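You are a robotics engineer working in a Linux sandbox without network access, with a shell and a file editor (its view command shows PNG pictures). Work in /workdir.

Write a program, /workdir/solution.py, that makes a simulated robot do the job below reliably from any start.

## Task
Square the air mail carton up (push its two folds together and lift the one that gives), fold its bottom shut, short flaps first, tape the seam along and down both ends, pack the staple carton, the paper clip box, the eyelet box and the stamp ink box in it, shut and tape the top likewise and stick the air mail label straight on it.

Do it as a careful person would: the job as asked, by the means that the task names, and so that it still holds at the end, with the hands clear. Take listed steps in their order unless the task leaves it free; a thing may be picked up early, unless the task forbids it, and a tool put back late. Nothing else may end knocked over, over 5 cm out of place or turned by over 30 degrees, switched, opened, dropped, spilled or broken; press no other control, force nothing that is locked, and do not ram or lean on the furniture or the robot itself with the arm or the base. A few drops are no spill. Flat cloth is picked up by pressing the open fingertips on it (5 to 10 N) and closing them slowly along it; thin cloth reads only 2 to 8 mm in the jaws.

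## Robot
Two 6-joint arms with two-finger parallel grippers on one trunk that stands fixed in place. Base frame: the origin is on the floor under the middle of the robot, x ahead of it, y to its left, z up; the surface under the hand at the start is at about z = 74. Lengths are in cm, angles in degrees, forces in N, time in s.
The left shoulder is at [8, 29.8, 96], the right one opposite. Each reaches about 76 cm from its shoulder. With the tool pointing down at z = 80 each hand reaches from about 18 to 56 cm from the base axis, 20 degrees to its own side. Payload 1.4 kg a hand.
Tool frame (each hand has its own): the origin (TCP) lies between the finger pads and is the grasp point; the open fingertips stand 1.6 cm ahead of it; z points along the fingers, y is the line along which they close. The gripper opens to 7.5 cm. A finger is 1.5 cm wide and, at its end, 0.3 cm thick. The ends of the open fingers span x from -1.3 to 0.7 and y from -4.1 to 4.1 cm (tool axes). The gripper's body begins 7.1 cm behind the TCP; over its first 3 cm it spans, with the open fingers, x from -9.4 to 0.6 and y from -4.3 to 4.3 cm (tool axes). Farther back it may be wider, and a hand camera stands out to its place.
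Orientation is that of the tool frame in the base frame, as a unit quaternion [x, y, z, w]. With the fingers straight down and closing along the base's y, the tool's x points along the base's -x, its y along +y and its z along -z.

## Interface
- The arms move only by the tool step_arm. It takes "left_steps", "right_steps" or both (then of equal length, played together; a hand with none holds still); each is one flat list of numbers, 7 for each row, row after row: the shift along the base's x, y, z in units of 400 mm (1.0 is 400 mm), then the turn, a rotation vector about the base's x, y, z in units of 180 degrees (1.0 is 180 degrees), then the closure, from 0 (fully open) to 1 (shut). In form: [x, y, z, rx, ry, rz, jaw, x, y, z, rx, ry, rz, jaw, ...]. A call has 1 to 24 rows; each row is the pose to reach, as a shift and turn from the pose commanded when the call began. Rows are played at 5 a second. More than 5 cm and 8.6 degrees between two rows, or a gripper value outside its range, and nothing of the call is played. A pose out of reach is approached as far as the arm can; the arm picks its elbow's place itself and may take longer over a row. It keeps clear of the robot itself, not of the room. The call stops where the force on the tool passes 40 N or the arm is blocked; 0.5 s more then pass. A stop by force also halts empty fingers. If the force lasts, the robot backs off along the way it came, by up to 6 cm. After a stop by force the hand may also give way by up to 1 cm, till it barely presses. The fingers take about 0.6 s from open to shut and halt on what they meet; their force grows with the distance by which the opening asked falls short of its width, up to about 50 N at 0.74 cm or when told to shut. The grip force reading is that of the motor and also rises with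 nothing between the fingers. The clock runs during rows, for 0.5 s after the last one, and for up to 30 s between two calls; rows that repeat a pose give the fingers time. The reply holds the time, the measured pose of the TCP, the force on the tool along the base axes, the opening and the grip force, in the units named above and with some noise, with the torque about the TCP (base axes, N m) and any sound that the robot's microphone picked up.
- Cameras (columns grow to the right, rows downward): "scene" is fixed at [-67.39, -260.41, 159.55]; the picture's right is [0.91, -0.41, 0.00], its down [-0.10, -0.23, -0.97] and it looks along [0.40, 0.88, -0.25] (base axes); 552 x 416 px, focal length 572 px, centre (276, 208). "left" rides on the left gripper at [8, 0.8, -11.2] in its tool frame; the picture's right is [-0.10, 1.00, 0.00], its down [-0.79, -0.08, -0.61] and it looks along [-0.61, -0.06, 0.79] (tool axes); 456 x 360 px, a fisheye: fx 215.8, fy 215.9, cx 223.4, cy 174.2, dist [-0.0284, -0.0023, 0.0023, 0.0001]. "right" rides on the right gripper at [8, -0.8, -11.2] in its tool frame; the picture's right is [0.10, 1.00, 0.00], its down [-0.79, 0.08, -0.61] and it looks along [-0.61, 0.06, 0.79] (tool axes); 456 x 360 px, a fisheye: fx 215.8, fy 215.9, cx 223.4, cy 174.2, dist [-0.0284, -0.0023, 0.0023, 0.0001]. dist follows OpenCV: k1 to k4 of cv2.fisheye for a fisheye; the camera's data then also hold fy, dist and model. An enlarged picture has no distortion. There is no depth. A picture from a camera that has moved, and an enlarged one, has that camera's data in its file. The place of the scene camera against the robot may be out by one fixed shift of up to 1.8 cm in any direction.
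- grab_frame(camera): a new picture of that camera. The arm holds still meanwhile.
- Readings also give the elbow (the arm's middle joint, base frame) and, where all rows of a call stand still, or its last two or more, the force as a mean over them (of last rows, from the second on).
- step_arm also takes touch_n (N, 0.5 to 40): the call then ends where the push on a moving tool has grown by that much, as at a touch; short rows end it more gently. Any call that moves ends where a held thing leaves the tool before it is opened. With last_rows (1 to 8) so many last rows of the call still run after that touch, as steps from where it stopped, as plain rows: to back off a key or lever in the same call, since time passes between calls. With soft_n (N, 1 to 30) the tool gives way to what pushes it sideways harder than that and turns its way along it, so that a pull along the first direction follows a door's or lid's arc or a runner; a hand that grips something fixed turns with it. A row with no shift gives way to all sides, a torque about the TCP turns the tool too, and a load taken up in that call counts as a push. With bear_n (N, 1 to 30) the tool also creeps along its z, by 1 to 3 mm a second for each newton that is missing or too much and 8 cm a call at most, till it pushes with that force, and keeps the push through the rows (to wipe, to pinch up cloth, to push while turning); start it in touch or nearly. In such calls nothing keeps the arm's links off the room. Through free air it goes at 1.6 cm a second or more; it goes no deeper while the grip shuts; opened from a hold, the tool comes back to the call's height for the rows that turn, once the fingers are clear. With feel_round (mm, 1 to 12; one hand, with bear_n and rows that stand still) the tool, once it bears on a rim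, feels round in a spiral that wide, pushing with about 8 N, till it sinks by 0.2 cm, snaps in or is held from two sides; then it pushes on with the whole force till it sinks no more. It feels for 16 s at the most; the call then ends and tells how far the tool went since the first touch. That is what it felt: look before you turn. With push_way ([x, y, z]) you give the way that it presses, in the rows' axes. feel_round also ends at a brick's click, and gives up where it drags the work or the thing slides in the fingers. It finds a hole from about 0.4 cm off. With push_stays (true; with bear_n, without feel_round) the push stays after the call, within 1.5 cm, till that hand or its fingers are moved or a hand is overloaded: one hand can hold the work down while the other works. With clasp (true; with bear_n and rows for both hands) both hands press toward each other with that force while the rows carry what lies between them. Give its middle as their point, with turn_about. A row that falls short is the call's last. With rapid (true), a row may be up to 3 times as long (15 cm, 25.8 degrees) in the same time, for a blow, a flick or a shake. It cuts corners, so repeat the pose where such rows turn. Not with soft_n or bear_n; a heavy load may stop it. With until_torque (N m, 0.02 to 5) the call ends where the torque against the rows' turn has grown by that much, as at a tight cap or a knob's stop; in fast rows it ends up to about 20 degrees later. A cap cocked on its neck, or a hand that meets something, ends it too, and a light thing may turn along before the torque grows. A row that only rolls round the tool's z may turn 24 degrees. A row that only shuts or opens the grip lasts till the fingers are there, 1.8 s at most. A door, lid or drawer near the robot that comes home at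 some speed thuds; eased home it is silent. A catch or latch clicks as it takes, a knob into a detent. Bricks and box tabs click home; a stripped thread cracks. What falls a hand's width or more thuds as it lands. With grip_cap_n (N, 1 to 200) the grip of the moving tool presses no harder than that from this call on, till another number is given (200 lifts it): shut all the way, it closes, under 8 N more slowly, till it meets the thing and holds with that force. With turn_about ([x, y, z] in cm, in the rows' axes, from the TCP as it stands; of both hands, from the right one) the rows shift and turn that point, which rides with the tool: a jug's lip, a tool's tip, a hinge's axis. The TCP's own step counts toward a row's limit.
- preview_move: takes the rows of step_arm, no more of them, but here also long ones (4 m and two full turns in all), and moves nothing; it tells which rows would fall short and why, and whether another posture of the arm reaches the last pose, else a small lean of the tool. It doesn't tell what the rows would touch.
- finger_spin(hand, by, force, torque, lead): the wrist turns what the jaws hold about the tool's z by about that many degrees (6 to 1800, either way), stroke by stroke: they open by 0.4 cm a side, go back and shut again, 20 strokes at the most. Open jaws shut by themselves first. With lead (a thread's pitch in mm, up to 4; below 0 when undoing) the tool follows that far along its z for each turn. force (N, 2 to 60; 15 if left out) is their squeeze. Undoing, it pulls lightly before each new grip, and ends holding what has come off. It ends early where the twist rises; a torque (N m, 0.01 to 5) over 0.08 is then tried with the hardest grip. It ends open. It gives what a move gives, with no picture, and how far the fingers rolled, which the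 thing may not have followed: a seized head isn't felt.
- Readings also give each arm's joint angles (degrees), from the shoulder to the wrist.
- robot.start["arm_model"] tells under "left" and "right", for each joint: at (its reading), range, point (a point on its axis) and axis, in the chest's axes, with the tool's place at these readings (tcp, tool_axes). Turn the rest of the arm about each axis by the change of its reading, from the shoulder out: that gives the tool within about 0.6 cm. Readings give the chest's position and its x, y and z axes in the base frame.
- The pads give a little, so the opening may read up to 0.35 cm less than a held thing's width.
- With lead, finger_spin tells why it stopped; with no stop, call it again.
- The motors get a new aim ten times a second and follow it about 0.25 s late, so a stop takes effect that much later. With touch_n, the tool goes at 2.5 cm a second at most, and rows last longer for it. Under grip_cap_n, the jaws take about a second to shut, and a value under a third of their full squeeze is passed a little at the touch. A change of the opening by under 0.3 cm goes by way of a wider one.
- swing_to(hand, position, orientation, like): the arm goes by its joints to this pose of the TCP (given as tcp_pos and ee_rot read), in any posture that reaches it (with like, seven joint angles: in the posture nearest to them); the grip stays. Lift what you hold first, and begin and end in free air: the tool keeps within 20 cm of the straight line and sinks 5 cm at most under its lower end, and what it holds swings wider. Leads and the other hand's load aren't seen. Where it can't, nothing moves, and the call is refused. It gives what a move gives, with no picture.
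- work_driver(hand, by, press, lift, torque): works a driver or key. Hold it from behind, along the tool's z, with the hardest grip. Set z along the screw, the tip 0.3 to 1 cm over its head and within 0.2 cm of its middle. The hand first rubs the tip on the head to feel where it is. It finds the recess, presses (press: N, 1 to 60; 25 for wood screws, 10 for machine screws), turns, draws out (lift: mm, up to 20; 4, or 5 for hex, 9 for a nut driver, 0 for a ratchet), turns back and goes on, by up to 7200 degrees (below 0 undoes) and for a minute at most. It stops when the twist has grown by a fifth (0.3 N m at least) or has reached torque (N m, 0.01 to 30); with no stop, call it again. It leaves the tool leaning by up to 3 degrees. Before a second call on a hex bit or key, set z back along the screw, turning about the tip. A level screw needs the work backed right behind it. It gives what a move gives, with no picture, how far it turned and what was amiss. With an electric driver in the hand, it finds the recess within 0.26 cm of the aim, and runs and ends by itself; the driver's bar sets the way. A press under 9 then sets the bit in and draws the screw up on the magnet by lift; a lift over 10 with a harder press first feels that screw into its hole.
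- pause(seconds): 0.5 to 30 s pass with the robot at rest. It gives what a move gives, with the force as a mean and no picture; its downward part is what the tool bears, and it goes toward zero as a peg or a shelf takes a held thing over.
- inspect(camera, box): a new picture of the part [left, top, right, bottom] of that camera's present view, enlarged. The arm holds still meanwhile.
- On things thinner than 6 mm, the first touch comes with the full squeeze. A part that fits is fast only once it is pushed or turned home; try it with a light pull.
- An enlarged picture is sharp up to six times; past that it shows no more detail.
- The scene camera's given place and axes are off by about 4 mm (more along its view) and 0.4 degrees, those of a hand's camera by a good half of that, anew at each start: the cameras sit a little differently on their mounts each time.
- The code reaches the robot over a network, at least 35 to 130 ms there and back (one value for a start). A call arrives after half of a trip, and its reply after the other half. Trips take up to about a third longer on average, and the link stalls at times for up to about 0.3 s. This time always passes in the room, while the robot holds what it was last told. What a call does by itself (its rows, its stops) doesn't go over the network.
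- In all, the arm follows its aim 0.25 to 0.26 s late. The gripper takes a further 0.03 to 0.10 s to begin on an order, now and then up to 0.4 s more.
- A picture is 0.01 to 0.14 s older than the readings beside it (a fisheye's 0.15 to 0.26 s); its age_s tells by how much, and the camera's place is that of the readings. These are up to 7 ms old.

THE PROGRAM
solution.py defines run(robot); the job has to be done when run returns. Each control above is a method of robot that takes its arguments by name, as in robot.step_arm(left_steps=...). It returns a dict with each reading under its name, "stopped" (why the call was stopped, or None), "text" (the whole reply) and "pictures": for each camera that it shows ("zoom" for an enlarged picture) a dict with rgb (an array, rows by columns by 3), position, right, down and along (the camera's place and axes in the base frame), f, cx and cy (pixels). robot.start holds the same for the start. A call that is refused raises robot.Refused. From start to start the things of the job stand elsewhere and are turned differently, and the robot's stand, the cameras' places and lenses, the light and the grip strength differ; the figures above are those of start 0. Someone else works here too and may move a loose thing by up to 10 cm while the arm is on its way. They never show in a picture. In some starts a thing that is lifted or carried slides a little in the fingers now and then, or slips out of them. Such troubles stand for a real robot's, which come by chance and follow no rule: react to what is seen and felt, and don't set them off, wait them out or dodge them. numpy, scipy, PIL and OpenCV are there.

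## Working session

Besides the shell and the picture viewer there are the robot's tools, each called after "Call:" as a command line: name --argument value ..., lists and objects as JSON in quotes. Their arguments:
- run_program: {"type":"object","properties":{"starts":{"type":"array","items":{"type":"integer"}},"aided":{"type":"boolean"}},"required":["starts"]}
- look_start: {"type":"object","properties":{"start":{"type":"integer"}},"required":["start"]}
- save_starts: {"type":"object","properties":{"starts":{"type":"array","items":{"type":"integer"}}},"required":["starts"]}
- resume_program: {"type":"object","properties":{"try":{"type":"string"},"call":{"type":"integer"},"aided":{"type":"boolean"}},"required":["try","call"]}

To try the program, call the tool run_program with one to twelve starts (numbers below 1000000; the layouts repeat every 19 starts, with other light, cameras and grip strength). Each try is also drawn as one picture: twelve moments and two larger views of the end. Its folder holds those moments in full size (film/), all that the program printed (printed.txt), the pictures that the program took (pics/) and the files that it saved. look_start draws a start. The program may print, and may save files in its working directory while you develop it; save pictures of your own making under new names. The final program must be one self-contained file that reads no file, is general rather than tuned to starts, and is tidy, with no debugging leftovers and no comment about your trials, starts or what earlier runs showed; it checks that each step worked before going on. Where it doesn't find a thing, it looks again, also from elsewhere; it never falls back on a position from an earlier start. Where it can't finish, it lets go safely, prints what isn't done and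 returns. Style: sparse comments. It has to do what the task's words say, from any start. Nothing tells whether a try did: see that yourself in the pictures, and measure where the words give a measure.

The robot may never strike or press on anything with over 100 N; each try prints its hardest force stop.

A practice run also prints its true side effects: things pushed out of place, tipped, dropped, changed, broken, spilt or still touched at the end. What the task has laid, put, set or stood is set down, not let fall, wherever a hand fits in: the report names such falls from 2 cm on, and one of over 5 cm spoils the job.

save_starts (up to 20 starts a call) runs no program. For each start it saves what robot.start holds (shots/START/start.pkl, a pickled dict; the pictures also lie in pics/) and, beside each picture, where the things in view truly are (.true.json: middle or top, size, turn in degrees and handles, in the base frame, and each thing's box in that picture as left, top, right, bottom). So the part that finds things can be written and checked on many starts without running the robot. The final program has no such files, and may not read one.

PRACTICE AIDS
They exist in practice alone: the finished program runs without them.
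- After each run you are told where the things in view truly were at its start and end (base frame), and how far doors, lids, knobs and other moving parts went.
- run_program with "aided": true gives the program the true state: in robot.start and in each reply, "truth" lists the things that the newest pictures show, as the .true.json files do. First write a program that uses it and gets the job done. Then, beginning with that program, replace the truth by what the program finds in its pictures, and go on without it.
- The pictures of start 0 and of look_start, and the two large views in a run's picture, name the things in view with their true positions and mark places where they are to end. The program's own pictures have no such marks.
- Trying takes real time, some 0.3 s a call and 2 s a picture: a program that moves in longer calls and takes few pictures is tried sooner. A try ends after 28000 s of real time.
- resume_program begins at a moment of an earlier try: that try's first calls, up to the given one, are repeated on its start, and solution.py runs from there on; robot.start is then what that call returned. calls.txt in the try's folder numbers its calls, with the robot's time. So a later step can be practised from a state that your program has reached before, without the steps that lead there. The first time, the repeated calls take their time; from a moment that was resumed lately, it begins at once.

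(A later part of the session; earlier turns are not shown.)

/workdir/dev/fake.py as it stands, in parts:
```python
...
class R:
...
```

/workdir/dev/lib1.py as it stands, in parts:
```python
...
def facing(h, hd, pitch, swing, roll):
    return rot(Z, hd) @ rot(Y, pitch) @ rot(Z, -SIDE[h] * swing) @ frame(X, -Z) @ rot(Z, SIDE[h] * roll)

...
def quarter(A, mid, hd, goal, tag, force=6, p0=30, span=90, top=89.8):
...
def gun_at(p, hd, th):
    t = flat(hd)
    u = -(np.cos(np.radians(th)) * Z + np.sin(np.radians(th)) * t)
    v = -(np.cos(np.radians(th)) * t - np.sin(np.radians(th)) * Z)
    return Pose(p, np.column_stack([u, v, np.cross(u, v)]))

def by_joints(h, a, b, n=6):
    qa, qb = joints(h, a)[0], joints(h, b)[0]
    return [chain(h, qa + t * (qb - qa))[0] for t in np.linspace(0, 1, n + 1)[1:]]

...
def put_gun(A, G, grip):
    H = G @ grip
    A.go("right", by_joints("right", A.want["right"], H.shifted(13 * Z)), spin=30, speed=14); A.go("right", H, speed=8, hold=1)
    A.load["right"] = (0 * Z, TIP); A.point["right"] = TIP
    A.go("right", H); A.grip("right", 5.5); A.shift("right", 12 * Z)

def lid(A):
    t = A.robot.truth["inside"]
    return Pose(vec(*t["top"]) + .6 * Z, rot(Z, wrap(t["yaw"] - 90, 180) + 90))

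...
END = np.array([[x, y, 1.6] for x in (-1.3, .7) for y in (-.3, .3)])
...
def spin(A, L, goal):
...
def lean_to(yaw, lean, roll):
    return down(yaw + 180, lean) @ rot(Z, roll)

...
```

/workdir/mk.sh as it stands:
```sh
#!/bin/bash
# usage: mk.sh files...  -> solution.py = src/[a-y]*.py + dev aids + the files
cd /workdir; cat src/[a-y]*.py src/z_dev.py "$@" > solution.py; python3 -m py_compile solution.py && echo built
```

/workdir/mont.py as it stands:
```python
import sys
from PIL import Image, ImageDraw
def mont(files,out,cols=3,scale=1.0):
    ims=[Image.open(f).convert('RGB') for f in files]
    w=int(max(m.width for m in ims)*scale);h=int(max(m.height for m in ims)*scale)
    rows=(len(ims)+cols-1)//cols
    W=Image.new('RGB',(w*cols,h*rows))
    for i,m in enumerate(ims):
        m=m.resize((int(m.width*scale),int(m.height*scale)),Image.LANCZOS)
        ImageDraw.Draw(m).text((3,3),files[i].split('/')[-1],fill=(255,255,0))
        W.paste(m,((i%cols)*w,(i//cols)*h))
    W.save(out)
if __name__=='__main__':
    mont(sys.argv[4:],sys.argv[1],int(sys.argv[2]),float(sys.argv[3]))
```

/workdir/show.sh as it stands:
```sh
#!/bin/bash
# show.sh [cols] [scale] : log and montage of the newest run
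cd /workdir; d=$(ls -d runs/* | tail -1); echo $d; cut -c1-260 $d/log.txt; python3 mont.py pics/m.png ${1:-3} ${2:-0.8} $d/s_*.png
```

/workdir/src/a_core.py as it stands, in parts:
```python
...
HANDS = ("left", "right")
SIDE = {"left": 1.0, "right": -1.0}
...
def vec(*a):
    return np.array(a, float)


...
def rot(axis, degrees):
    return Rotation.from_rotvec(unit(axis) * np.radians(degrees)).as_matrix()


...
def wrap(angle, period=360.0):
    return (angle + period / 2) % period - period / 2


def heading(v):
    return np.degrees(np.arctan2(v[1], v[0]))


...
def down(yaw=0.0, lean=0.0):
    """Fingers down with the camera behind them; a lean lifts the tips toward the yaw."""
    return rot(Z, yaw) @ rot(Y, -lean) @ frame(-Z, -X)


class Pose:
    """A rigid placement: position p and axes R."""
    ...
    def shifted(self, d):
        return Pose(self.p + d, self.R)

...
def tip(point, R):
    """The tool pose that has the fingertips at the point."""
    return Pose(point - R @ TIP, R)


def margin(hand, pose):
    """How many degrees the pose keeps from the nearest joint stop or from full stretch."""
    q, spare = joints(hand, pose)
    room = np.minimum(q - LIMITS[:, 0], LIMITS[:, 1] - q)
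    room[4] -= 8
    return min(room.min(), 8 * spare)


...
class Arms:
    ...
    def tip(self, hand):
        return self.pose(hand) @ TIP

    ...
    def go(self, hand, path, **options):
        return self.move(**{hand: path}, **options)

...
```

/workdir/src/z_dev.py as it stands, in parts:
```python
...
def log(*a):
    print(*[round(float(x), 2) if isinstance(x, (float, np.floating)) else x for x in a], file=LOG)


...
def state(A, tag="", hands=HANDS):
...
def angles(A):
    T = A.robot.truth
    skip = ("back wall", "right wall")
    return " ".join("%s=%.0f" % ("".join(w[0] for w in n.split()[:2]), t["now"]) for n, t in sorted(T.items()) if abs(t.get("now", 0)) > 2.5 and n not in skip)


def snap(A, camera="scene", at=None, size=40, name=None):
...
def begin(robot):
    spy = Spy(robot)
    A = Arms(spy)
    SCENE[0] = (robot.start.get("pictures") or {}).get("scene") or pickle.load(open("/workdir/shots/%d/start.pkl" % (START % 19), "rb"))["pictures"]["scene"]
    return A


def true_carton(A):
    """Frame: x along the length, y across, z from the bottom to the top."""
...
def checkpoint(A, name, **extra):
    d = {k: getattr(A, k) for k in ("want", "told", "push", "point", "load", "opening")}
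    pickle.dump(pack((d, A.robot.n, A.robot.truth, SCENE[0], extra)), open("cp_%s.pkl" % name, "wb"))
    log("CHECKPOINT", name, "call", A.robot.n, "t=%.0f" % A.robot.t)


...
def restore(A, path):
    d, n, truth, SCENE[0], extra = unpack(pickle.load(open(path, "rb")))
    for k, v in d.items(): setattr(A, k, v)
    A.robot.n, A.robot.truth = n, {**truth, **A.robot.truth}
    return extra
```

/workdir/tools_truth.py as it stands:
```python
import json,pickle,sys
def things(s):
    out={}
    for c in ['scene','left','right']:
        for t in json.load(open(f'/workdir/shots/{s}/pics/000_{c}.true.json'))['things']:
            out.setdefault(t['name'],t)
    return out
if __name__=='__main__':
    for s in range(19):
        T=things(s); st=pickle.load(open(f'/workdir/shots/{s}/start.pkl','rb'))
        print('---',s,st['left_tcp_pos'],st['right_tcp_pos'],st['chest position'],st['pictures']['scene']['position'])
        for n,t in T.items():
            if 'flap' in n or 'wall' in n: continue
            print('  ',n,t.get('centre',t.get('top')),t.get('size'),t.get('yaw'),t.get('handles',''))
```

View /workdir/pics/m.png

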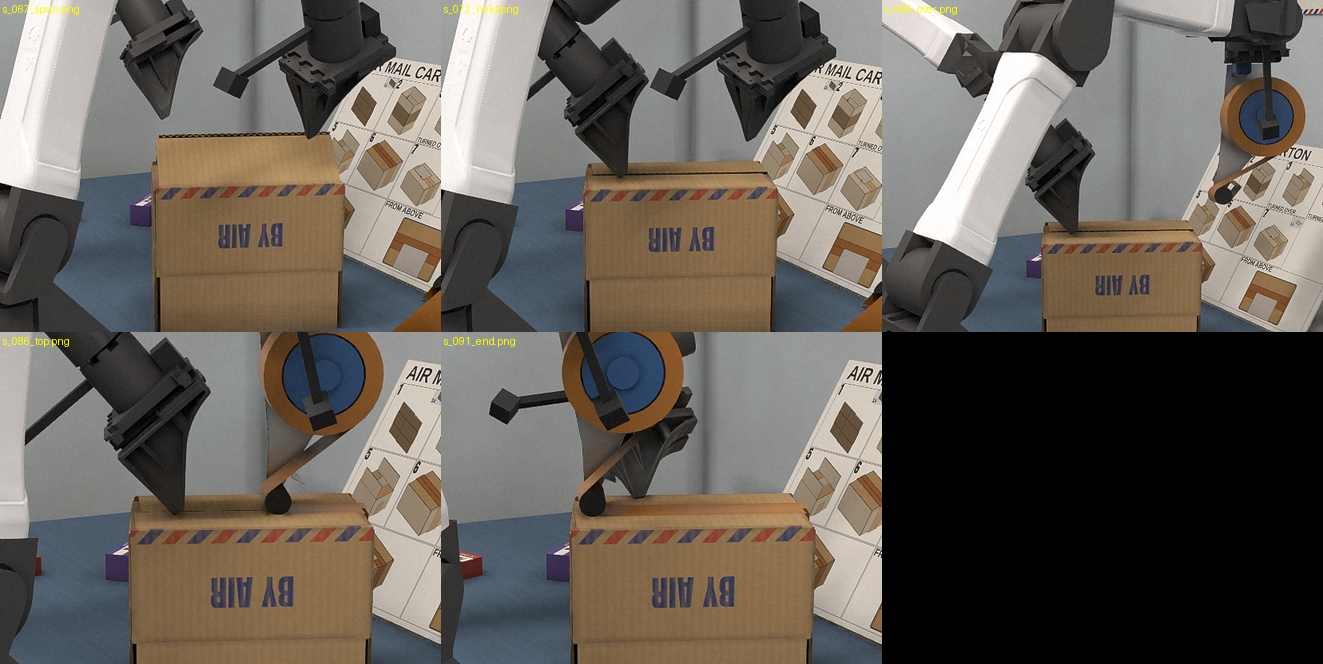

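```bash
cd /workdir
cat > dev/e12.py <<'EOF'
def run(robot):
    A = begin(robot)
    x = restore(A, "/workdir/runs/027_start42/cp_end.pkl"); grip, L = x["grip"], x["L"]
    hd = heading(L.R[:, 0]); t = L.R[:, 0]; N = 6
    def at(a, b, th): return gun_at(L @ (a, 0, b), hd, th) @ grip
    log([round(margin("right", at(*k))) for k in ((13, 1.9, 20), (13, -1.5, 40), (12.2, -6, 45), (12.2, -6, 30), (12.2, -6, 10))])
    A.go("right", [at(10.5, 1.9, 18), at(13, 1.9, 24), at(13, -1.5, 42), (at(12.2, -1.5, 44), -N * t)], speed=4, spin=15, hold=1); state(A, "round"); snap(A, at=L @ (10, 0, 0), size=30, name="round")
    A.go("right", [(at(12.2, -6, 44), -N * t)], speed=3, hold=1); state(A, "down"); snap(A, at=L @ (10, 0, 0), size=30, name="down")
    checkpoint(A, "down", grip=grip, L=L)
    for th in (36, 28, 20, 12):
        A.go("right", [(at(12.2, -6, th), -3 * t)], speed=5, spin=15, hold=1); state(A, "th%d" % th, ["right"])
        snap(A, at=L @ (10, 0, -3), size=25, name="tilt")
    A.go("right", [at(15, -5, 12), at(17, 2, 14)], speed=4); state(A, "away"); snap(A, at=L @ (10, 0, 0), size=30, name="away")
    log([v for n, v in A.robot.truth.items() if "tape" in n])
EOF
./mk.sh dev/lib1.py dev/e12.py && python3 dev/fake.py 42 2>&1 | tail -3
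```

```text
built
ok
```

Call:
resume_program --try "027_start42" --call 91 --aided true

```text
start 42: the program ran to its end; ended at 214 s after 14 calls; force stops 0; side effects: air carton back bottom is still touched; ac gun is still touched; picture: runs/028_start42/film.png
truly, at the start (base frame, cm): staple carton middle [28.8, 49.4, 75.5], turned -51.0 degrees; air mail carton inside top [35.5, 17.0, 81.3], turned -90.0 degrees; paper clip box middle [38.0, 52.9, 75.2], turned 113.0 degrees; eyelet box middle [51.8, 34.5, 75.4], turned 41.0 degrees; stamp ink box middle [52.1, 46.6, 75.7], turned -137.0 degrees; air mail label middle [53.5, -35.0, 81.5], turned -90.0 degrees; air mail carton back bottom flap middle [31.4, 3.0, 75.1], turned to 0.0 degrees (shut 90.0, open 0.0); air mail carton right bottom flap middle [31.8, -0.5, 74.4], turned to -0.0 degrees (shut 90.0, open 0.0); air mail carton back wall middle [40.0, 3.0, 75.1], turned to 178.0 degrees (shut 90.0, open 0.0); air mail carton left bottom flap middle [31.8, 20.5, 74.8], turned to 0.0 degrees (shut 90.0, open 0.0); air mail carton right wall middle [40.0, -0.5, 74.4], turned to 2.0 degrees (shut 90.0, open 0.0); air mail carton left wall middle [40.0, 20.5, 74.8], turned to 2.0 degrees (shut 90.0, open 0.0); air mail carton front bottom flap middle [31.4, 17.0, 74.2], turned to 0.0 degrees (shut 90.0, open 0.0); air mail carton left top flap middle [48.2, 20.5, 74.8], turned to 0.0 degrees (shut 90.0, open 0.0); air mail carton back top flap middle [48.6, 3.0, 75.1], turned to 0.0 degrees (shut 90.0, open 0.0); blue tape gun middle [39.9, -21.6, 76.9], turned 10.0 degrees
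truly, at the end (base frame, cm): air mail carton middle [42.2, -4.4, 86.1], turned -20.0 degrees; staple carton middle [28.8, 49.4, 75.5], turned -51.0 degrees; air mail carton inside top [44.7, 2.4, 90.6], turned -20.0 degrees; paper clip box middle [38.0, 52.9, 75.2], turned 113.0 degrees; eyelet box middle [51.8, 34.5, 75.4], turned 41.0 degrees; stamp ink box middle [52.1, 46.6, 75.7], turned -137.0 degrees; air mail label middle [53.5, -35.0, 81.5], turned -90.0 degrees; air mail carton back bottom flap middle [46.6, 5.5, 91.2], turned to 90.4 degrees (shut 90.0, open 0.0); air mail carton left bottom flap middle [38.3, 4.6, 90.5], turned to 95.5 degrees (shut 90.0, open 0.0); blue tape gun middle [29.7, 8.4, 106.8], turned -25.0 degrees; air mail carton back wall middle [47.8, 8.9, 86.1], turned to 92.7 degrees (shut 90.0, open 0.0); air mail carton left wall middle [35.0, 6.0, 86.1], turned to 87.3 degrees (shut 90.0, open 0.0); air mail carton front bottom flap middle [43.5, -1.0, 91.2], turned to 90.4 degrees (shut 90.0, open 0.0); air mail carton right bottom flap middle [51.7, -0.1, 90.7], turned to 92.3 degrees (shut 90.0, open 0.0); air mail carton back top flap middle [47.8, 8.8, 77.5], turned to 1.1 degrees (shut 90.0, open 0.0); air mail carton left top flap middle [35.0, 6.0, 77.9], turned to -0.0 degrees (shut 90.0, open 0.0)
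truly, parts that move: air mail carton back bottom flap turns from 90 (shut) to 0 (open) degrees: 0 at the start, 0 to 90.4 on the way, 90.4 at the end; air mail carton right bottom flap turns from 90 (shut) to 0 (open) degrees: -0 at the start, -0 to 92.4 on the way, 92.3 at the end; air mail carton back wall turns from 90 (shut) to 0 (open) degrees: 178 at the start, 92.7 to 178 on the way, 92.7 at the end; air mail carton left bottom flap turns from 90 (shut) to 0 (open) degrees: 0 at the start, 0 to 95.6 on the way, 95.5 at the end; air mail carton right wall turns from 90 (shut) to 0 (open) degrees: 2 at the start, 2 to 87.3 on the way, 87.3 at the end; air mail carton left wall turns from 90 (shut) to 0 (open) degrees: 2 at the start, 2 to 87.3 on the way, 87.3 at the end; air mail carton front bottom flap turns from 90 (shut) to 0 (open) degrees: 0 at the start, 0 to 90.5 on the way, 90.4 at the end; air mail carton left top flap turns from 90 (shut) to 0 (open) degrees: 0 at the start, 0 to 0 on the way, -0 at the end
```

```bash
cd /workdir && ./show.sh 4 0.7
```

```text
runs/028_start42
[40, 29, 15, 23, 27]
   [92 step_arm] heard: rip
[92] round | l (43.2 8.6 91.8) e(0.6 -0.5 -0.0) F(1 -2 11) w0.0 | r (23.8 12.2 106.6) e(1.1 -0.3 0.6) F(-4 2 -3) w2.2  bb=90 fb=90 lb=96 lw=87 rb=92
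   [94 step_arm] heard: rip
[94] down | l (43.2 8.6 91.8) e(0.6 -0.5 -0.0) F(1 0 11) w0.0 | r (23.8 12.3 102.5) e(1.1 -0.2 1.0) F(-4 2 -4) w2.2  bb=90 fb=90 lb=96 lw=87 rb=92
CHECKPOINT down call 95 t=204
   [96 step_arm] heard: snap
[96] th36 | r (25.4 11.6 103.2) e(0.5 -0.0 0.2) r(-0 -3 -1) F(-2 1 -5) w2.2  bb=90 fb=90 lb=96 lw=87 rb=92
[98] th28 | r (27.4 10.7 105.4) e(0.2 0.1 1.3) r(2 -4 0) F(-4 1 -4) w2.2  bb=90 fb=90 lb=96 lw=87 rb=92
[100] th20 | r (29.5 9.9 106.9) e(-0.2 0.3 2.0) r(3 -4 1) F(-4 1 -3) w2.2  bb=90 fb=90 lb=96 lw=87 rb=92
[102] th12 | r (31.8 8.9 108.0) e(-0.4 0.3 2.7) r(4 -5 1) F(-6 0 -2) w2.2  bb=90 fb=90 lb=96 lw=87 rb=92
[104] away | l (43.2 8.6 91.8) e(0.6 -0.5 -0.0) F(1 1 11) w0.0 | r (27.4 10.8 112.4) e(0.2 0.1 -0.6) F(-0 -1 -5) w2.2  bb=90 fb=90 lb=96 lw=87 rb=92
[{'name': 'blue tape gun', 'centre': [29.7, 8.4, 106.8], 'size': [30.7, 12.5, 5.8], 'yaw': -25.0, 'tilt': 89, 'foot_top_z': [90.3, 123.2], 'handles': [[26.0, 10.0, 115.4]]}]
```

View /workdir/pics/m.png

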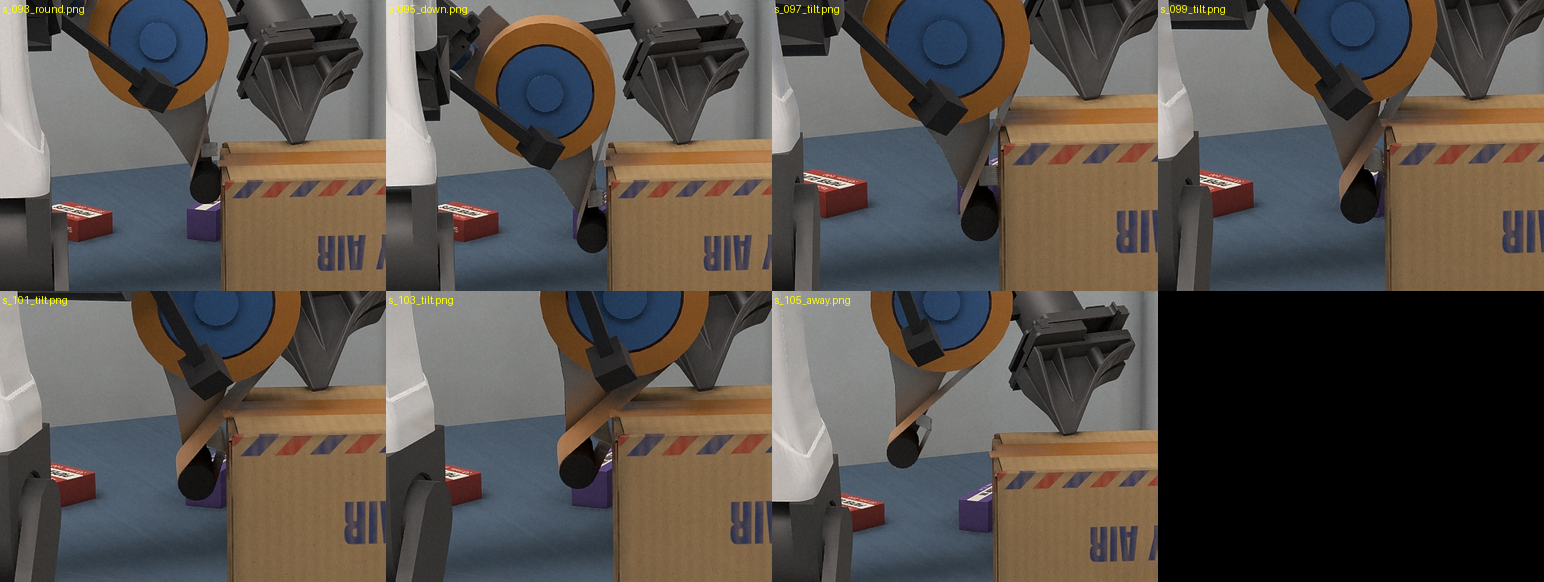

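```bash
cd /workdir
cat > dev/e13.py <<'EOF'
def peek(A, h, target, R, back=10, name="peek"):
    P = tip(target - back * R[:, 2], R)
    log("peek", round(margin(h, P)))
    A.go(h, by_joints(h, A.want[h], P.shifted(6 * Z)) + [P], hold=2); snap(A, h, name=name)

def run(robot):
    A = begin(robot)
    x = restore(A, "/workdir/runs/028_start42/cp_down.pkl"); grip, L = x["grip"], x["L"]
    hd = heading(L.R[:, 0]); t = L.R[:, 0]; N = 6
    def at(a, b, th): return gun_at(L @ (a, 0, b), hd, th) @ grip
    A.go("right", [(at(12.2, -8.3, 47), -N * t)], speed=3, hold=1); state(A, "down"); snap(A, at=L @ (10, 0, -3), size=25, name="down")
    for th in (42, 38, 34, 30, 26):
        A.go("right", [(at(12.2, -8.3, th), -4 * t)], speed=5, spin=15, hold=1); state(A, "th%d" % th, ["right"])
        if "snap" in A.last["text"]: break
    log({k: v for k, v in A.last.items() if k not in ("truth", "pictures", "text") and not k.startswith(("left", "right"))})
    snap(A, at=L @ (10, 0, -3), size=25, name="tilt")
    A.go("right", [at(15, -6, 36), at(16, 4, 20), at(5, 7, 10)], speed=8); state(A, "away")
    A.go("left", [A.want["left"], A.want["left"].shifted(6 * Z)], speed=8)
    A.go("right", at(-15, 7, 5))
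    put_gun(A, Pose(vec(36, -35, 76.9) + rot(Z, 52) @ vec(10.8, -5.75, 0), rot(Z, 52)), grip)
    snap(A); L = lid(A)
    A.go("right", tip(vec(35, -25, 98), down()))
    spin(A, L, Pose((42, 2, 91.2), rot(Z, 90 - 12)))
    L = lid(A)
    for h in HANDS:
        peek(A, h, L @ (SIDE[h] * 10.9, 0, -3), facing(h, 0, 70, 50, -90), 9, "end")
    checkpoint(A, "taped")
    C = true_carton(A); log(C.p, C.R[:, 2], C.R[:, 0], angles(A))
    C = quarter(A, lid(A).p - 5.1 * Z, heading(lid(A).R[:, 0]) - 90, vec(44, 2, 81.4), "q2")
    checkpoint(A, "q2")
    C = quarter(A, C.p + 1.5 * Z, wrap(heading(C.R[:, 0]) - 90, 180), vec(43.5, 2, 79.5), "q3", p0=36, top=86)
    checkpoint(A, "q3")
EOF
./mk.sh dev/lib1.py dev/e13.py && python3 dev/fake.py 42 2>&1 | tail -3
```

```text
built
ok
```

Call:
resume_program --try "028_start42" --call 95 --aided true

```text
start 42: the program ran to its end; ended at 295 s after 45 calls; force stops 0; side effects: ac label feed is still touched; picture: runs/029_start42/film.png
truly, at the start (base frame, cm): staple carton middle [28.8, 49.4, 75.5], turned -51.0 degrees; air mail carton inside top [35.5, 17.0, 81.3], turned -90.0 degrees; paper clip box middle [38.0, 52.9, 75.2], turned 113.0 degrees; eyelet box middle [51.8, 34.5, 75.4], turned 41.0 degrees; stamp ink box middle [52.1, 46.6, 75.7], turned -137.0 degrees; air mail label middle [53.5, -35.0, 81.5], turned -90.0 degrees; air mail carton back bottom flap middle [31.4, 3.0, 75.1], turned to 0.0 degrees (shut 90.0, open 0.0); air mail carton right bottom flap middle [31.8, -0.5, 74.4], turned to -0.0 degrees (shut 90.0, open 0.0); air mail carton back wall middle [40.0, 3.0, 75.1], turned to 178.0 degrees (shut 90.0, open 0.0); air mail carton left bottom flap middle [31.8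, 20.5, 74.8], turned to 0.0 degrees (shut 90.0, open 0.0); air mail carton right wall middle [40.0, -0.5, 74.4], turned to 2.0 degrees (shut 90.0, open 0.0); air mail carton left wall middle [40.0, 20.5, 74.8], turned to 2.0 degrees (shut 90.0, open 0.0); air mail carton front bottom flap middle [31.4, 17.0, 74.2], turned to 0.0 degrees (shut 90.0, open 0.0); air mail carton left top flap middle [48.2, 20.5, 74.8], turned to 0.0 degrees (shut 90.0, open 0.0); air mail carton back top flap middle [48.6, 3.0, 75.1], turned to 0.0 degrees (shut 90.0, open 0.0); blue tape gun middle [39.9, -21.6, 76.9], turned 10.0 degrees
truly, at the end (base frame, cm): air mail carton middle [35.5, 2.4, 86.1], turned -89.0 degrees; staple carton middle [28.8, 49.4, 75.5], turned -51.0 degrees; air mail carton inside top [42.7, 2.5, 90.6], turned -89.0 degrees; eyelet box middle [51.8, 34.5, 75.4], turned 41.0 degrees; stamp ink box middle [52.1, 46.6, 75.7], turned -137.0 degrees; air mail label middle [53.5, -35.0, 81.5], turned -90.0 degrees; air mail carton right top flap middle [42.9, -8.4, 77.9], turned to 1.4 degrees (shut 90.0, open 0.0); air mail carton right wall middle [42.9, -8.5, 86.1], turned to 87.3 degrees (shut 90.0, open 0.0); air mail carton left top flap middle [42.6, 12.8, 77.9], turned to 1.1 degrees (shut 90.0, open 0.0); air mail carton left wall middle [42.6, 12.9, 86.1], turned to 87.3 degrees (shut 90.0, open 0.0); air mail carton right bottom flap middle [43.0, -4.9, 90.7], turned to 91.5 degrees (shut 90.0, open 0.0); air mail carton left bottom flap middle [42.4, 9.3, 90.5], turned to 94.9 degrees (shut 90.0, open 0.0); air mail carton back top flap middle [49.8, 2.0, 77.5], turned to 0.9 degrees (shut 90.0, open 0.0); air mail carton back wall middle [49.9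, 2.0, 86.1], turned to 92.7 degrees (shut 90.0, open 0.0); air mail carton front top flap middle [35.6, 2.4, 77.5], turned to 0.6 degrees (shut 90.0, open 0.0); air mail carton back bottom flap middle [46.3, 1.9, 91.2], turned to 90.2 degrees (shut 90.0, open 0.0)
truly, parts that move: air mail carton back bottom flap turns from 90 (shut) to 0 (open) degrees: 0 at the start, 0 to 90.4 on the way, 90.2 at the end; air mail carton right bottom flap turns from 90 (shut) to 0 (open) degrees: -0 at the start, -0 to 92.1 on the way, 91.5 at the end; air mail carton back wall turns from 90 (shut) to 0 (open) degrees: 178 at the start, 92.6 to 178 on the way, 92.7 at the end; air mail carton left bottom flap turns from 90 (shut) to 0 (open) degrees: 0 at the start, 0 to 95.5 on the way, 94.9 at the end; air mail carton right wall turns from 90 (shut) to 0 (open) degrees: 2 at the start, 2 to 87.4 on the way, 87.3 at the end; air mail carton left wall turns from 90 (shut) to 0 (open) degrees: 2 at the start, 2 to 87.4 on the way, 87.3 at the end; air mail carton front bottom flap turns from 90 (shut) to 0 (open) degrees: 0 at the start, 0 to 90.4 on the way, 90.3 at the end; air mail carton left top flap turns from 90 (shut) to 0 (open) degrees: 0 at the start, 0 to 1.1 on the way, 1.1 at the end
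```

```bash
cd /workdir && ./show.sh 4 0.8
```

```text
runs/029_start42
[96] down | l (43.2 8.6 91.8) e(0.6 -0.5 -0.0) F(2 -0 12) w0.0 | r (23.0 12.7 99.4) e(1.0 -0.1 0.8) F(-4 2 -2) w2.2  bb=90 fb=90 lb=96 lw=87 rb=92
[98] th42 | r (23.8 12.3 100.3) e(0.6 -0.0 0.7) r(0 -3 -1) F(-4 2 -5) w2.2  bb=90 fb=90 lb=96 lw=87 rb=92
[99] th38 | r (24.4 11.9 101.3) e(0.1 0.1 0.9) r(1 -4 -0) F(-6 1 -4) w2.2  bb=90 fb=90 lb=96 lw=87 rb=92
[100] th34 | r (25.2 11.8 102.4) e(-0.2 0.4 1.4) r(2 -5 1) F(-6 1 -3) w2.2  bb=90 fb=90 lb=96 lw=87 rb=92
[101] th30 | r (26.2 11.3 103.7) e(-0.4 0.4 2.1) r(3 -5 1) F(-6 1 -2) w2.2  bb=90 fb=90 lb=96 lw=87 rb=92
[102] th26 | r (27.3 10.9 104.9) e(-0.4 0.5 2.8) r(4 -6 2) F(-6 2 -2) w2.2  bb=90 fb=90 lb=96 lw=87 rb=92
{'stopped': None, 'time_s': 212.3, 'chest position': [-0.04, -0.0, 96.02], 'chest axes': [[1.0, 0.0, 0.0003], [0.0, 1.0, 0.0], [-0.0003, 0.0, 1.0]], 'stops so far': '1, the hardest at 40 N'}
   [104 step_arm] heard: snap
[104] away | l (43.2 8.6 91.8) e(0.5 -0.5 -0.0) F(1 -0 11) w0.0 | r (39.6 5.6 118.4) e(-0.1 -0.0 0.2) F(-0 -1 -6) w2.2  bb=90 fb=90 lb=96 lw=87 rb=92
[[42, 50], [44, 60], [47, 64], [52, 65], [58, 62], [62, 52], [62, 43]] [48, 4]
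[116] spun | l (51.0 11.6 88.2) e(-0.0 -0.2 -0.6) F(-3 0 0) w0.0 | r (34.4 -8.0 88.3) e(0.4 -0.1 -0.4) F(2 0 1) w0.0  bb=90 fb=90 lb=96 lw=87 rb=92
[34.2  3.7 91.2] 113.0
peek 27
peek 28
CHECKPOINT taped call 122 t=262
[34.35  3.45 86.1 ] [-0. -0. -1.] [-0.39  0.92  0.  ] bb=90 fb=90 lb=96 lw=87 rb=92
q2 [-79, 13] [np.float64(-1.6), np.float64(4.7)]
   [123 step_arm] left hand out of reach, approached as far as the arm can: row 5 (row 5: joint 3 at its end (1 is at the shoulder); short by 0.8 cm and 1.0 degrees)
   [124 step_arm] left hand out of reach, approached as far as the arm can: row 14 (row 14: the arm would meet the robot's body; short by 1.1 cm and 6.0 degrees)
[124] clasped | l (25.7 16.7 88.3) e(0.0 0.0 0.0) F(1 1 1) w7.5 | r (38.8 -6.1 86.9) e(0.0 0.0 0.0) F(0 -0 1) w7.5  bb=90 fb=90 lb=95 lw=87 rb=92
[-60, -5, 5, 9, 12, 16, 21, 23, 5]
   [126 step_arm] left hand out of reach, approached as far as the arm can: row 13 (row 13: the arm would meet the robot's body; short by 1.4 cm and 7.0 degrees)
[126] turned | l (25.8 16.7 88.5) e(0.0 0.0 0.0) F(1 1 1) w7.5 | r (38.3 -5.6 86.6) e(0.0 0.0 0.0) F(-0 -1 1) w7.5  bb=90 fb=90 lb=95 lw=87 rb=92
[33.75  4.45 86.1 ] [-0. -0. -1.] [-0.39  0.92  0.  ]
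[129] set | l (44.3 13.6 82.7) e(0.6 0.3 2.4) r(-4 -0 3) F(-2 7 4) w7.5 | r (44.3 -8.5 82.2) e(0.6 0.9 1.8) r(5 -3 -2) F(-2 -5 2) w7.5  bb=90 bt=3 fb=90 lb=95 lw=87 rb=92
   [130 step_arm] the right forearm leant on something, up to 6 N
[41.95  2.35 86.1 ] [-0. -0. -1.] [-0.02  1.    0.  ] bb=90 fb=90 lb=95 lw=87 rb=92
CHECKPOINT q2 call 131 t=279
q3 [23, 28] [np.float64(6.4), np.float64(6.4)]
   [132 step_arm] the right forearm leant on something, up to 7 N
[133] clasped | l (41.7 13.7 88.2) e(-0.5 -0.1 0.9) F(-1 6 2) w7.5 | r (42.1 -8.5 87.5) e(-0.6 0.5 0.2) F(-0 -6 2) w7.5  bb=90 fb=90 lb=95 lw=87 rb=92
[23, 22, 21, 20, 20, 19, 20, 19, 5]
[136] turned | l (43.3 13.6 86.1) e(0.2 0.1 0.6) F(-4 5 -0) w7.5 | r (43.1 -8.7 85.8) e(-0.0 0.7 0.4) r(1 -3 -1) F(-1 -6 -0) w7.5  bb=90 fb=90 lb=95 lw=87 rb=92
[43.9   2.3  88.25] [-0.43 -0.   -0.9 ] [-0.02  1.    0.01]
[138] set | l (43.3 13.3 80.7) e(0.2 -0.0 2.2) r(-3 0 2) F(-2 4 4) w7.5 | r (43.3 -8.8 80.4) e(0.2 0.6 2.0) r(3 -2 -1) F(-4 -7 9) w7.5  bb=90 fb=90 lb=95 lw=87 rb=92
   [139 step_arm] the right forearm leant on something, up to 10 N
[42.75  2.2  86.1 ] [-0. -0. -1.] [-0.02  1.    0.  ] bb=90 fb=90 lb=95 lw=87 rb=92
CHECKPOINT q3 call 140 t=295
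```

View /workdir/pics/m.png

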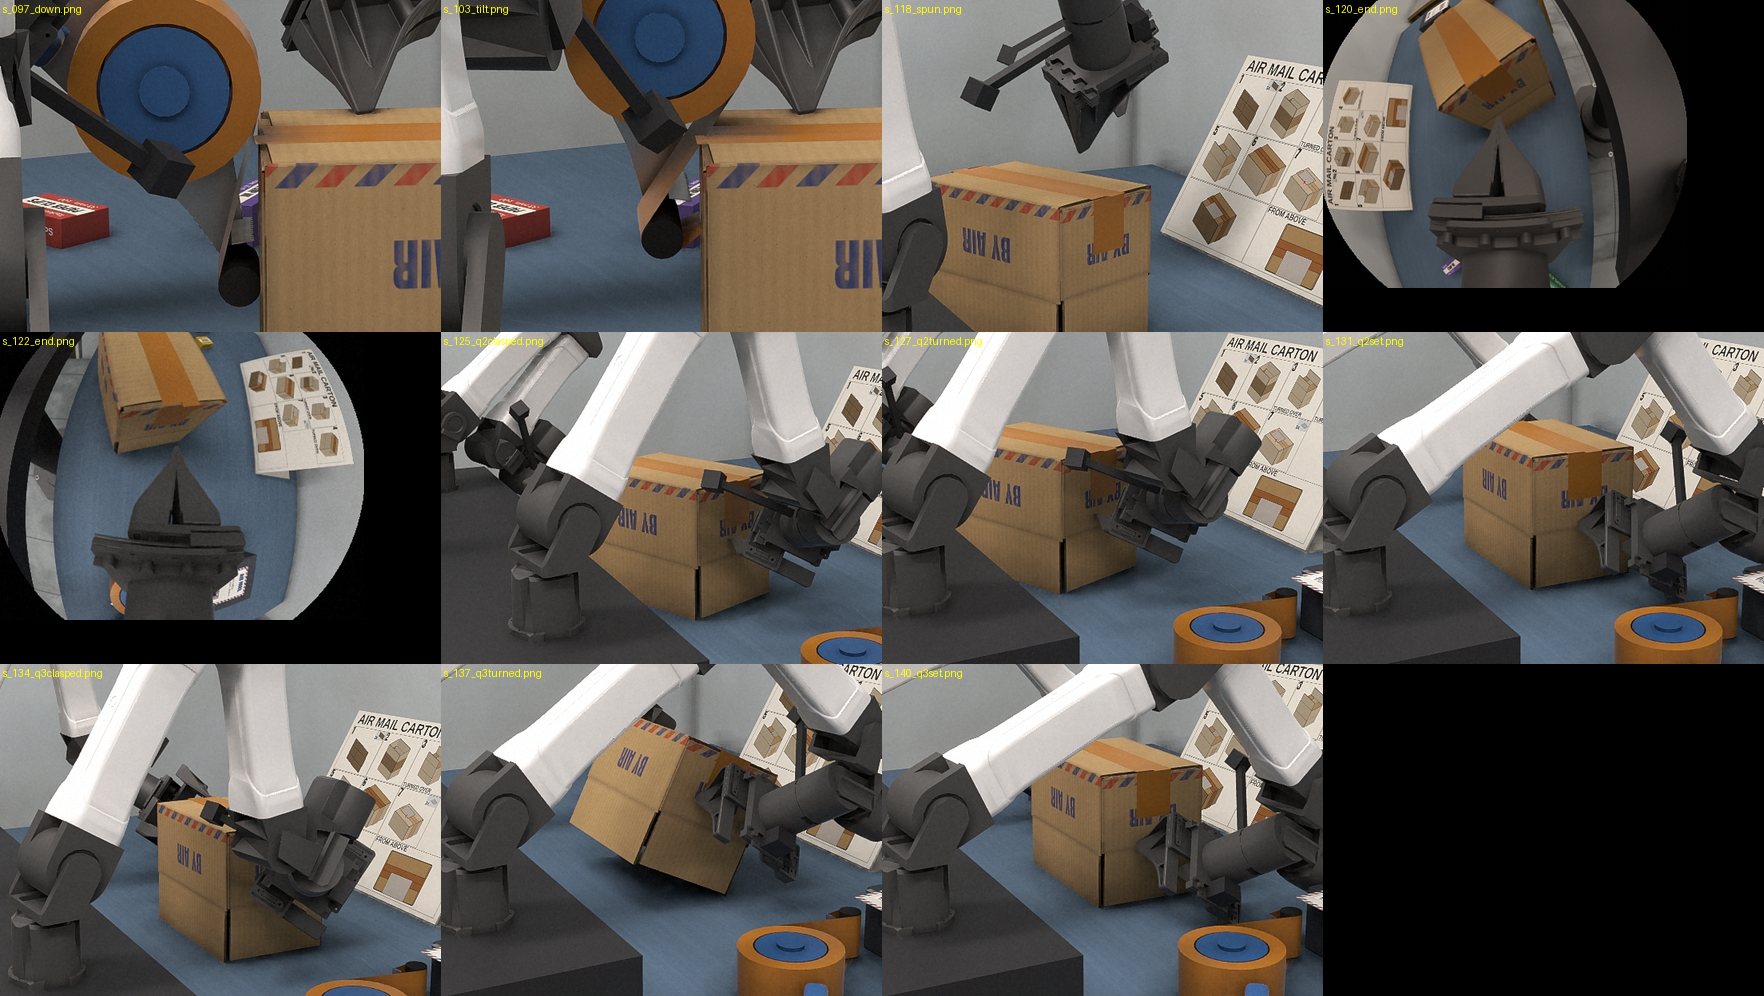

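```bash
cd /workdir
cat dev/layouts.py; cat tools_truth.py; ls pics | head -50
```

```text
import sys; sys.path.insert(0,'/workdir'); sys.path.insert(0,'/workdir/src')
from a_core import *
from tools_truth import things
import pickle
ims=[]
for s in range(19):
    T=things(s); k=3
    st=pickle.load(open(f'shots/{s}/start.pkl','rb')); c=st['pictures']['scene']
    xs,ys=np.meshgrid(np.linspace(90,0,90*k),np.linspace(70,-70,140*k),indexing='ij')
    d=np.stack([xs,ys,74+0*xs],-1)-c['position']; z=d@c['along']
    im=cv2.remap(c['rgb'][:,:,::-1].copy(),(c['cx']+c['f']*(d@c['right'])/z).astype('f4'),(c['cy']+c['f']*(d@c['down'])/z).astype('f4'),1)
    im=cv2.convertScaleAbs(im,alpha=1.3)
    px=lambda p:(int((70-p[1])*k),int((90-p[0])*k))
    def rect(c,sz,yaw,col):
        P=[vec(*c[:2],0)+a*sz[0]/2*flat(yaw)+b*sz[1]/2*flat(yaw+90) for a,b in((1,1),(1,-1),(-1,-1),(-1,1))]
        cv2.polylines(im,[np.array([px(p) for p in P])],True,col,1,cv2.LINE_AA)
    for n,t in T.items():
        if 'size' in t and 'centre' in t: rect(t['centre'],t['size'],t['yaw'],(0,255,255) if 'gun' in n else (255,255,255))
    t=T.get('air mail carton inside')
    if t:
        y=t['yaw']; f=vec(*t['top'])+4.5*flat(y+90); rect(f+7*flat(y),(35,24),y,(0,0,255)); cv2.circle(im,px(f+24.5*flat(y)),4,(0,0,255),-1)
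    for x in (20,40,60): cv2.line(im,px((x,70)),px((x,66)),(255,255,255)); cv2.circle(im,px((x,0)),2,(0,255,0),-1)
    for y in(-30,30): cv2.circle(im,px((6,y)),4,(0,255,0),-1)
    cv2.putText(im,str(s),(5,20),0,.7,(0,255,255),2); ims.append(im)
ims.append(0*ims[0])
cv2.imwrite('pics/layouts.png',np.vstack([np.hstack(ims[i:i+4]) for i in range(0,20,4)]))
import json,pickle,sys
def things(s):
    out={}
    for c in ['scene','left','right']:
        for t in json.load(open(f'/workdir/shots/{s}/pics/000_{c}.true.json'))['things']:
            out.setdefault(t['name'],t)
    return out
if __name__=='__main__':
    for s in range(19):
        T=things(s); st=pickle.load(open(f'/workdir/shots/{s}/start.pkl','rb'))
        print('---',s,st['left_tcp_pos'],st['right_tcp_pos'],st['chest position'],st['pictures']['scene']['position'])
        for n,t in T.items():
            if 'flap' in n or 'wall' in n: continue
            print('  ',n,t.get('centre',t.get('top')),t.get('size'),t.get('yaw'),t.get('handles',''))
layouts.png
m.png
m2.png
m3.png
m_hand.png
m_scene.png
```

View /workdir/pics/layouts.png

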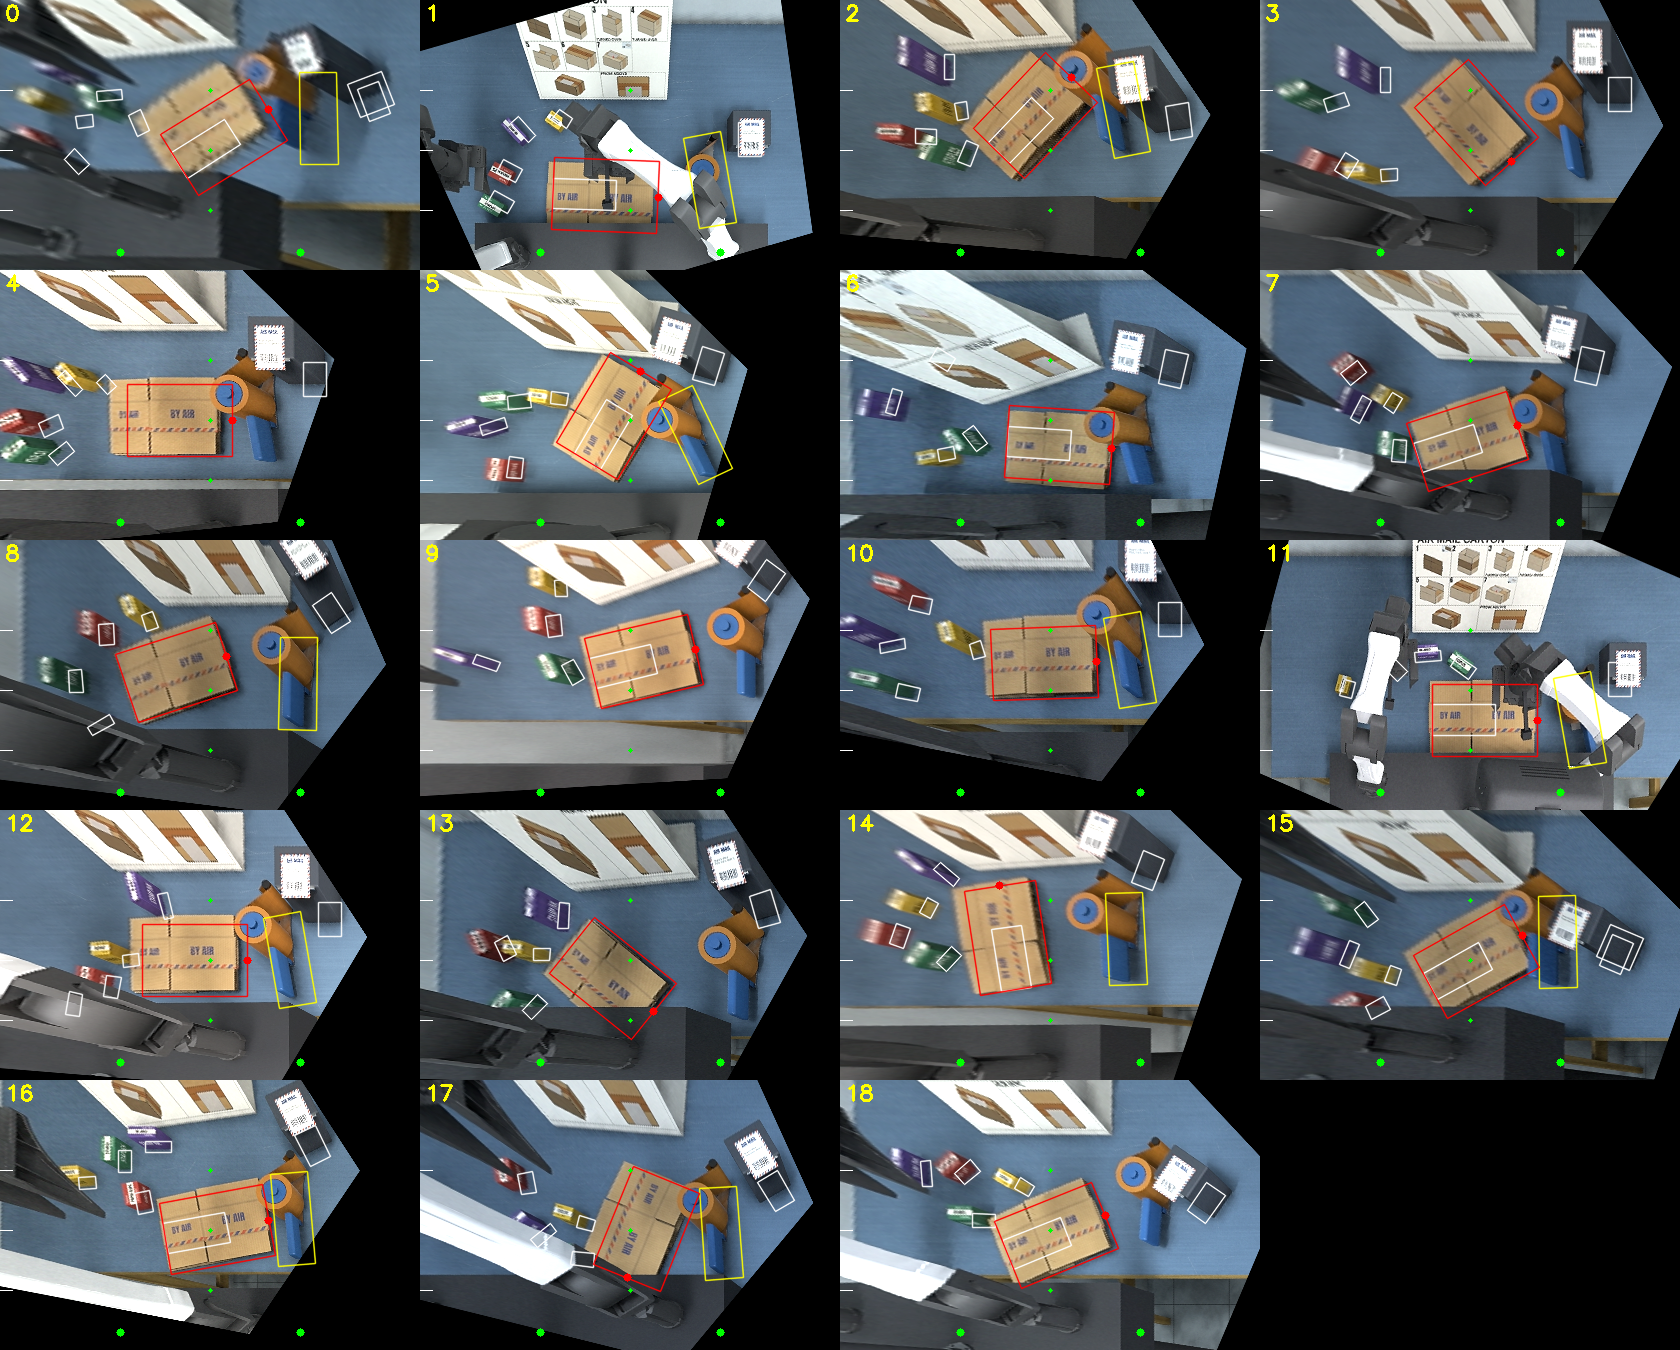

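```bash
cd /workdir && python3 mont.py pics/m.png 5 0.62 $(for s in $(seq 0 18); do echo shots/$s/pics/000_scene.png; done)
```

```text
(no output)
```

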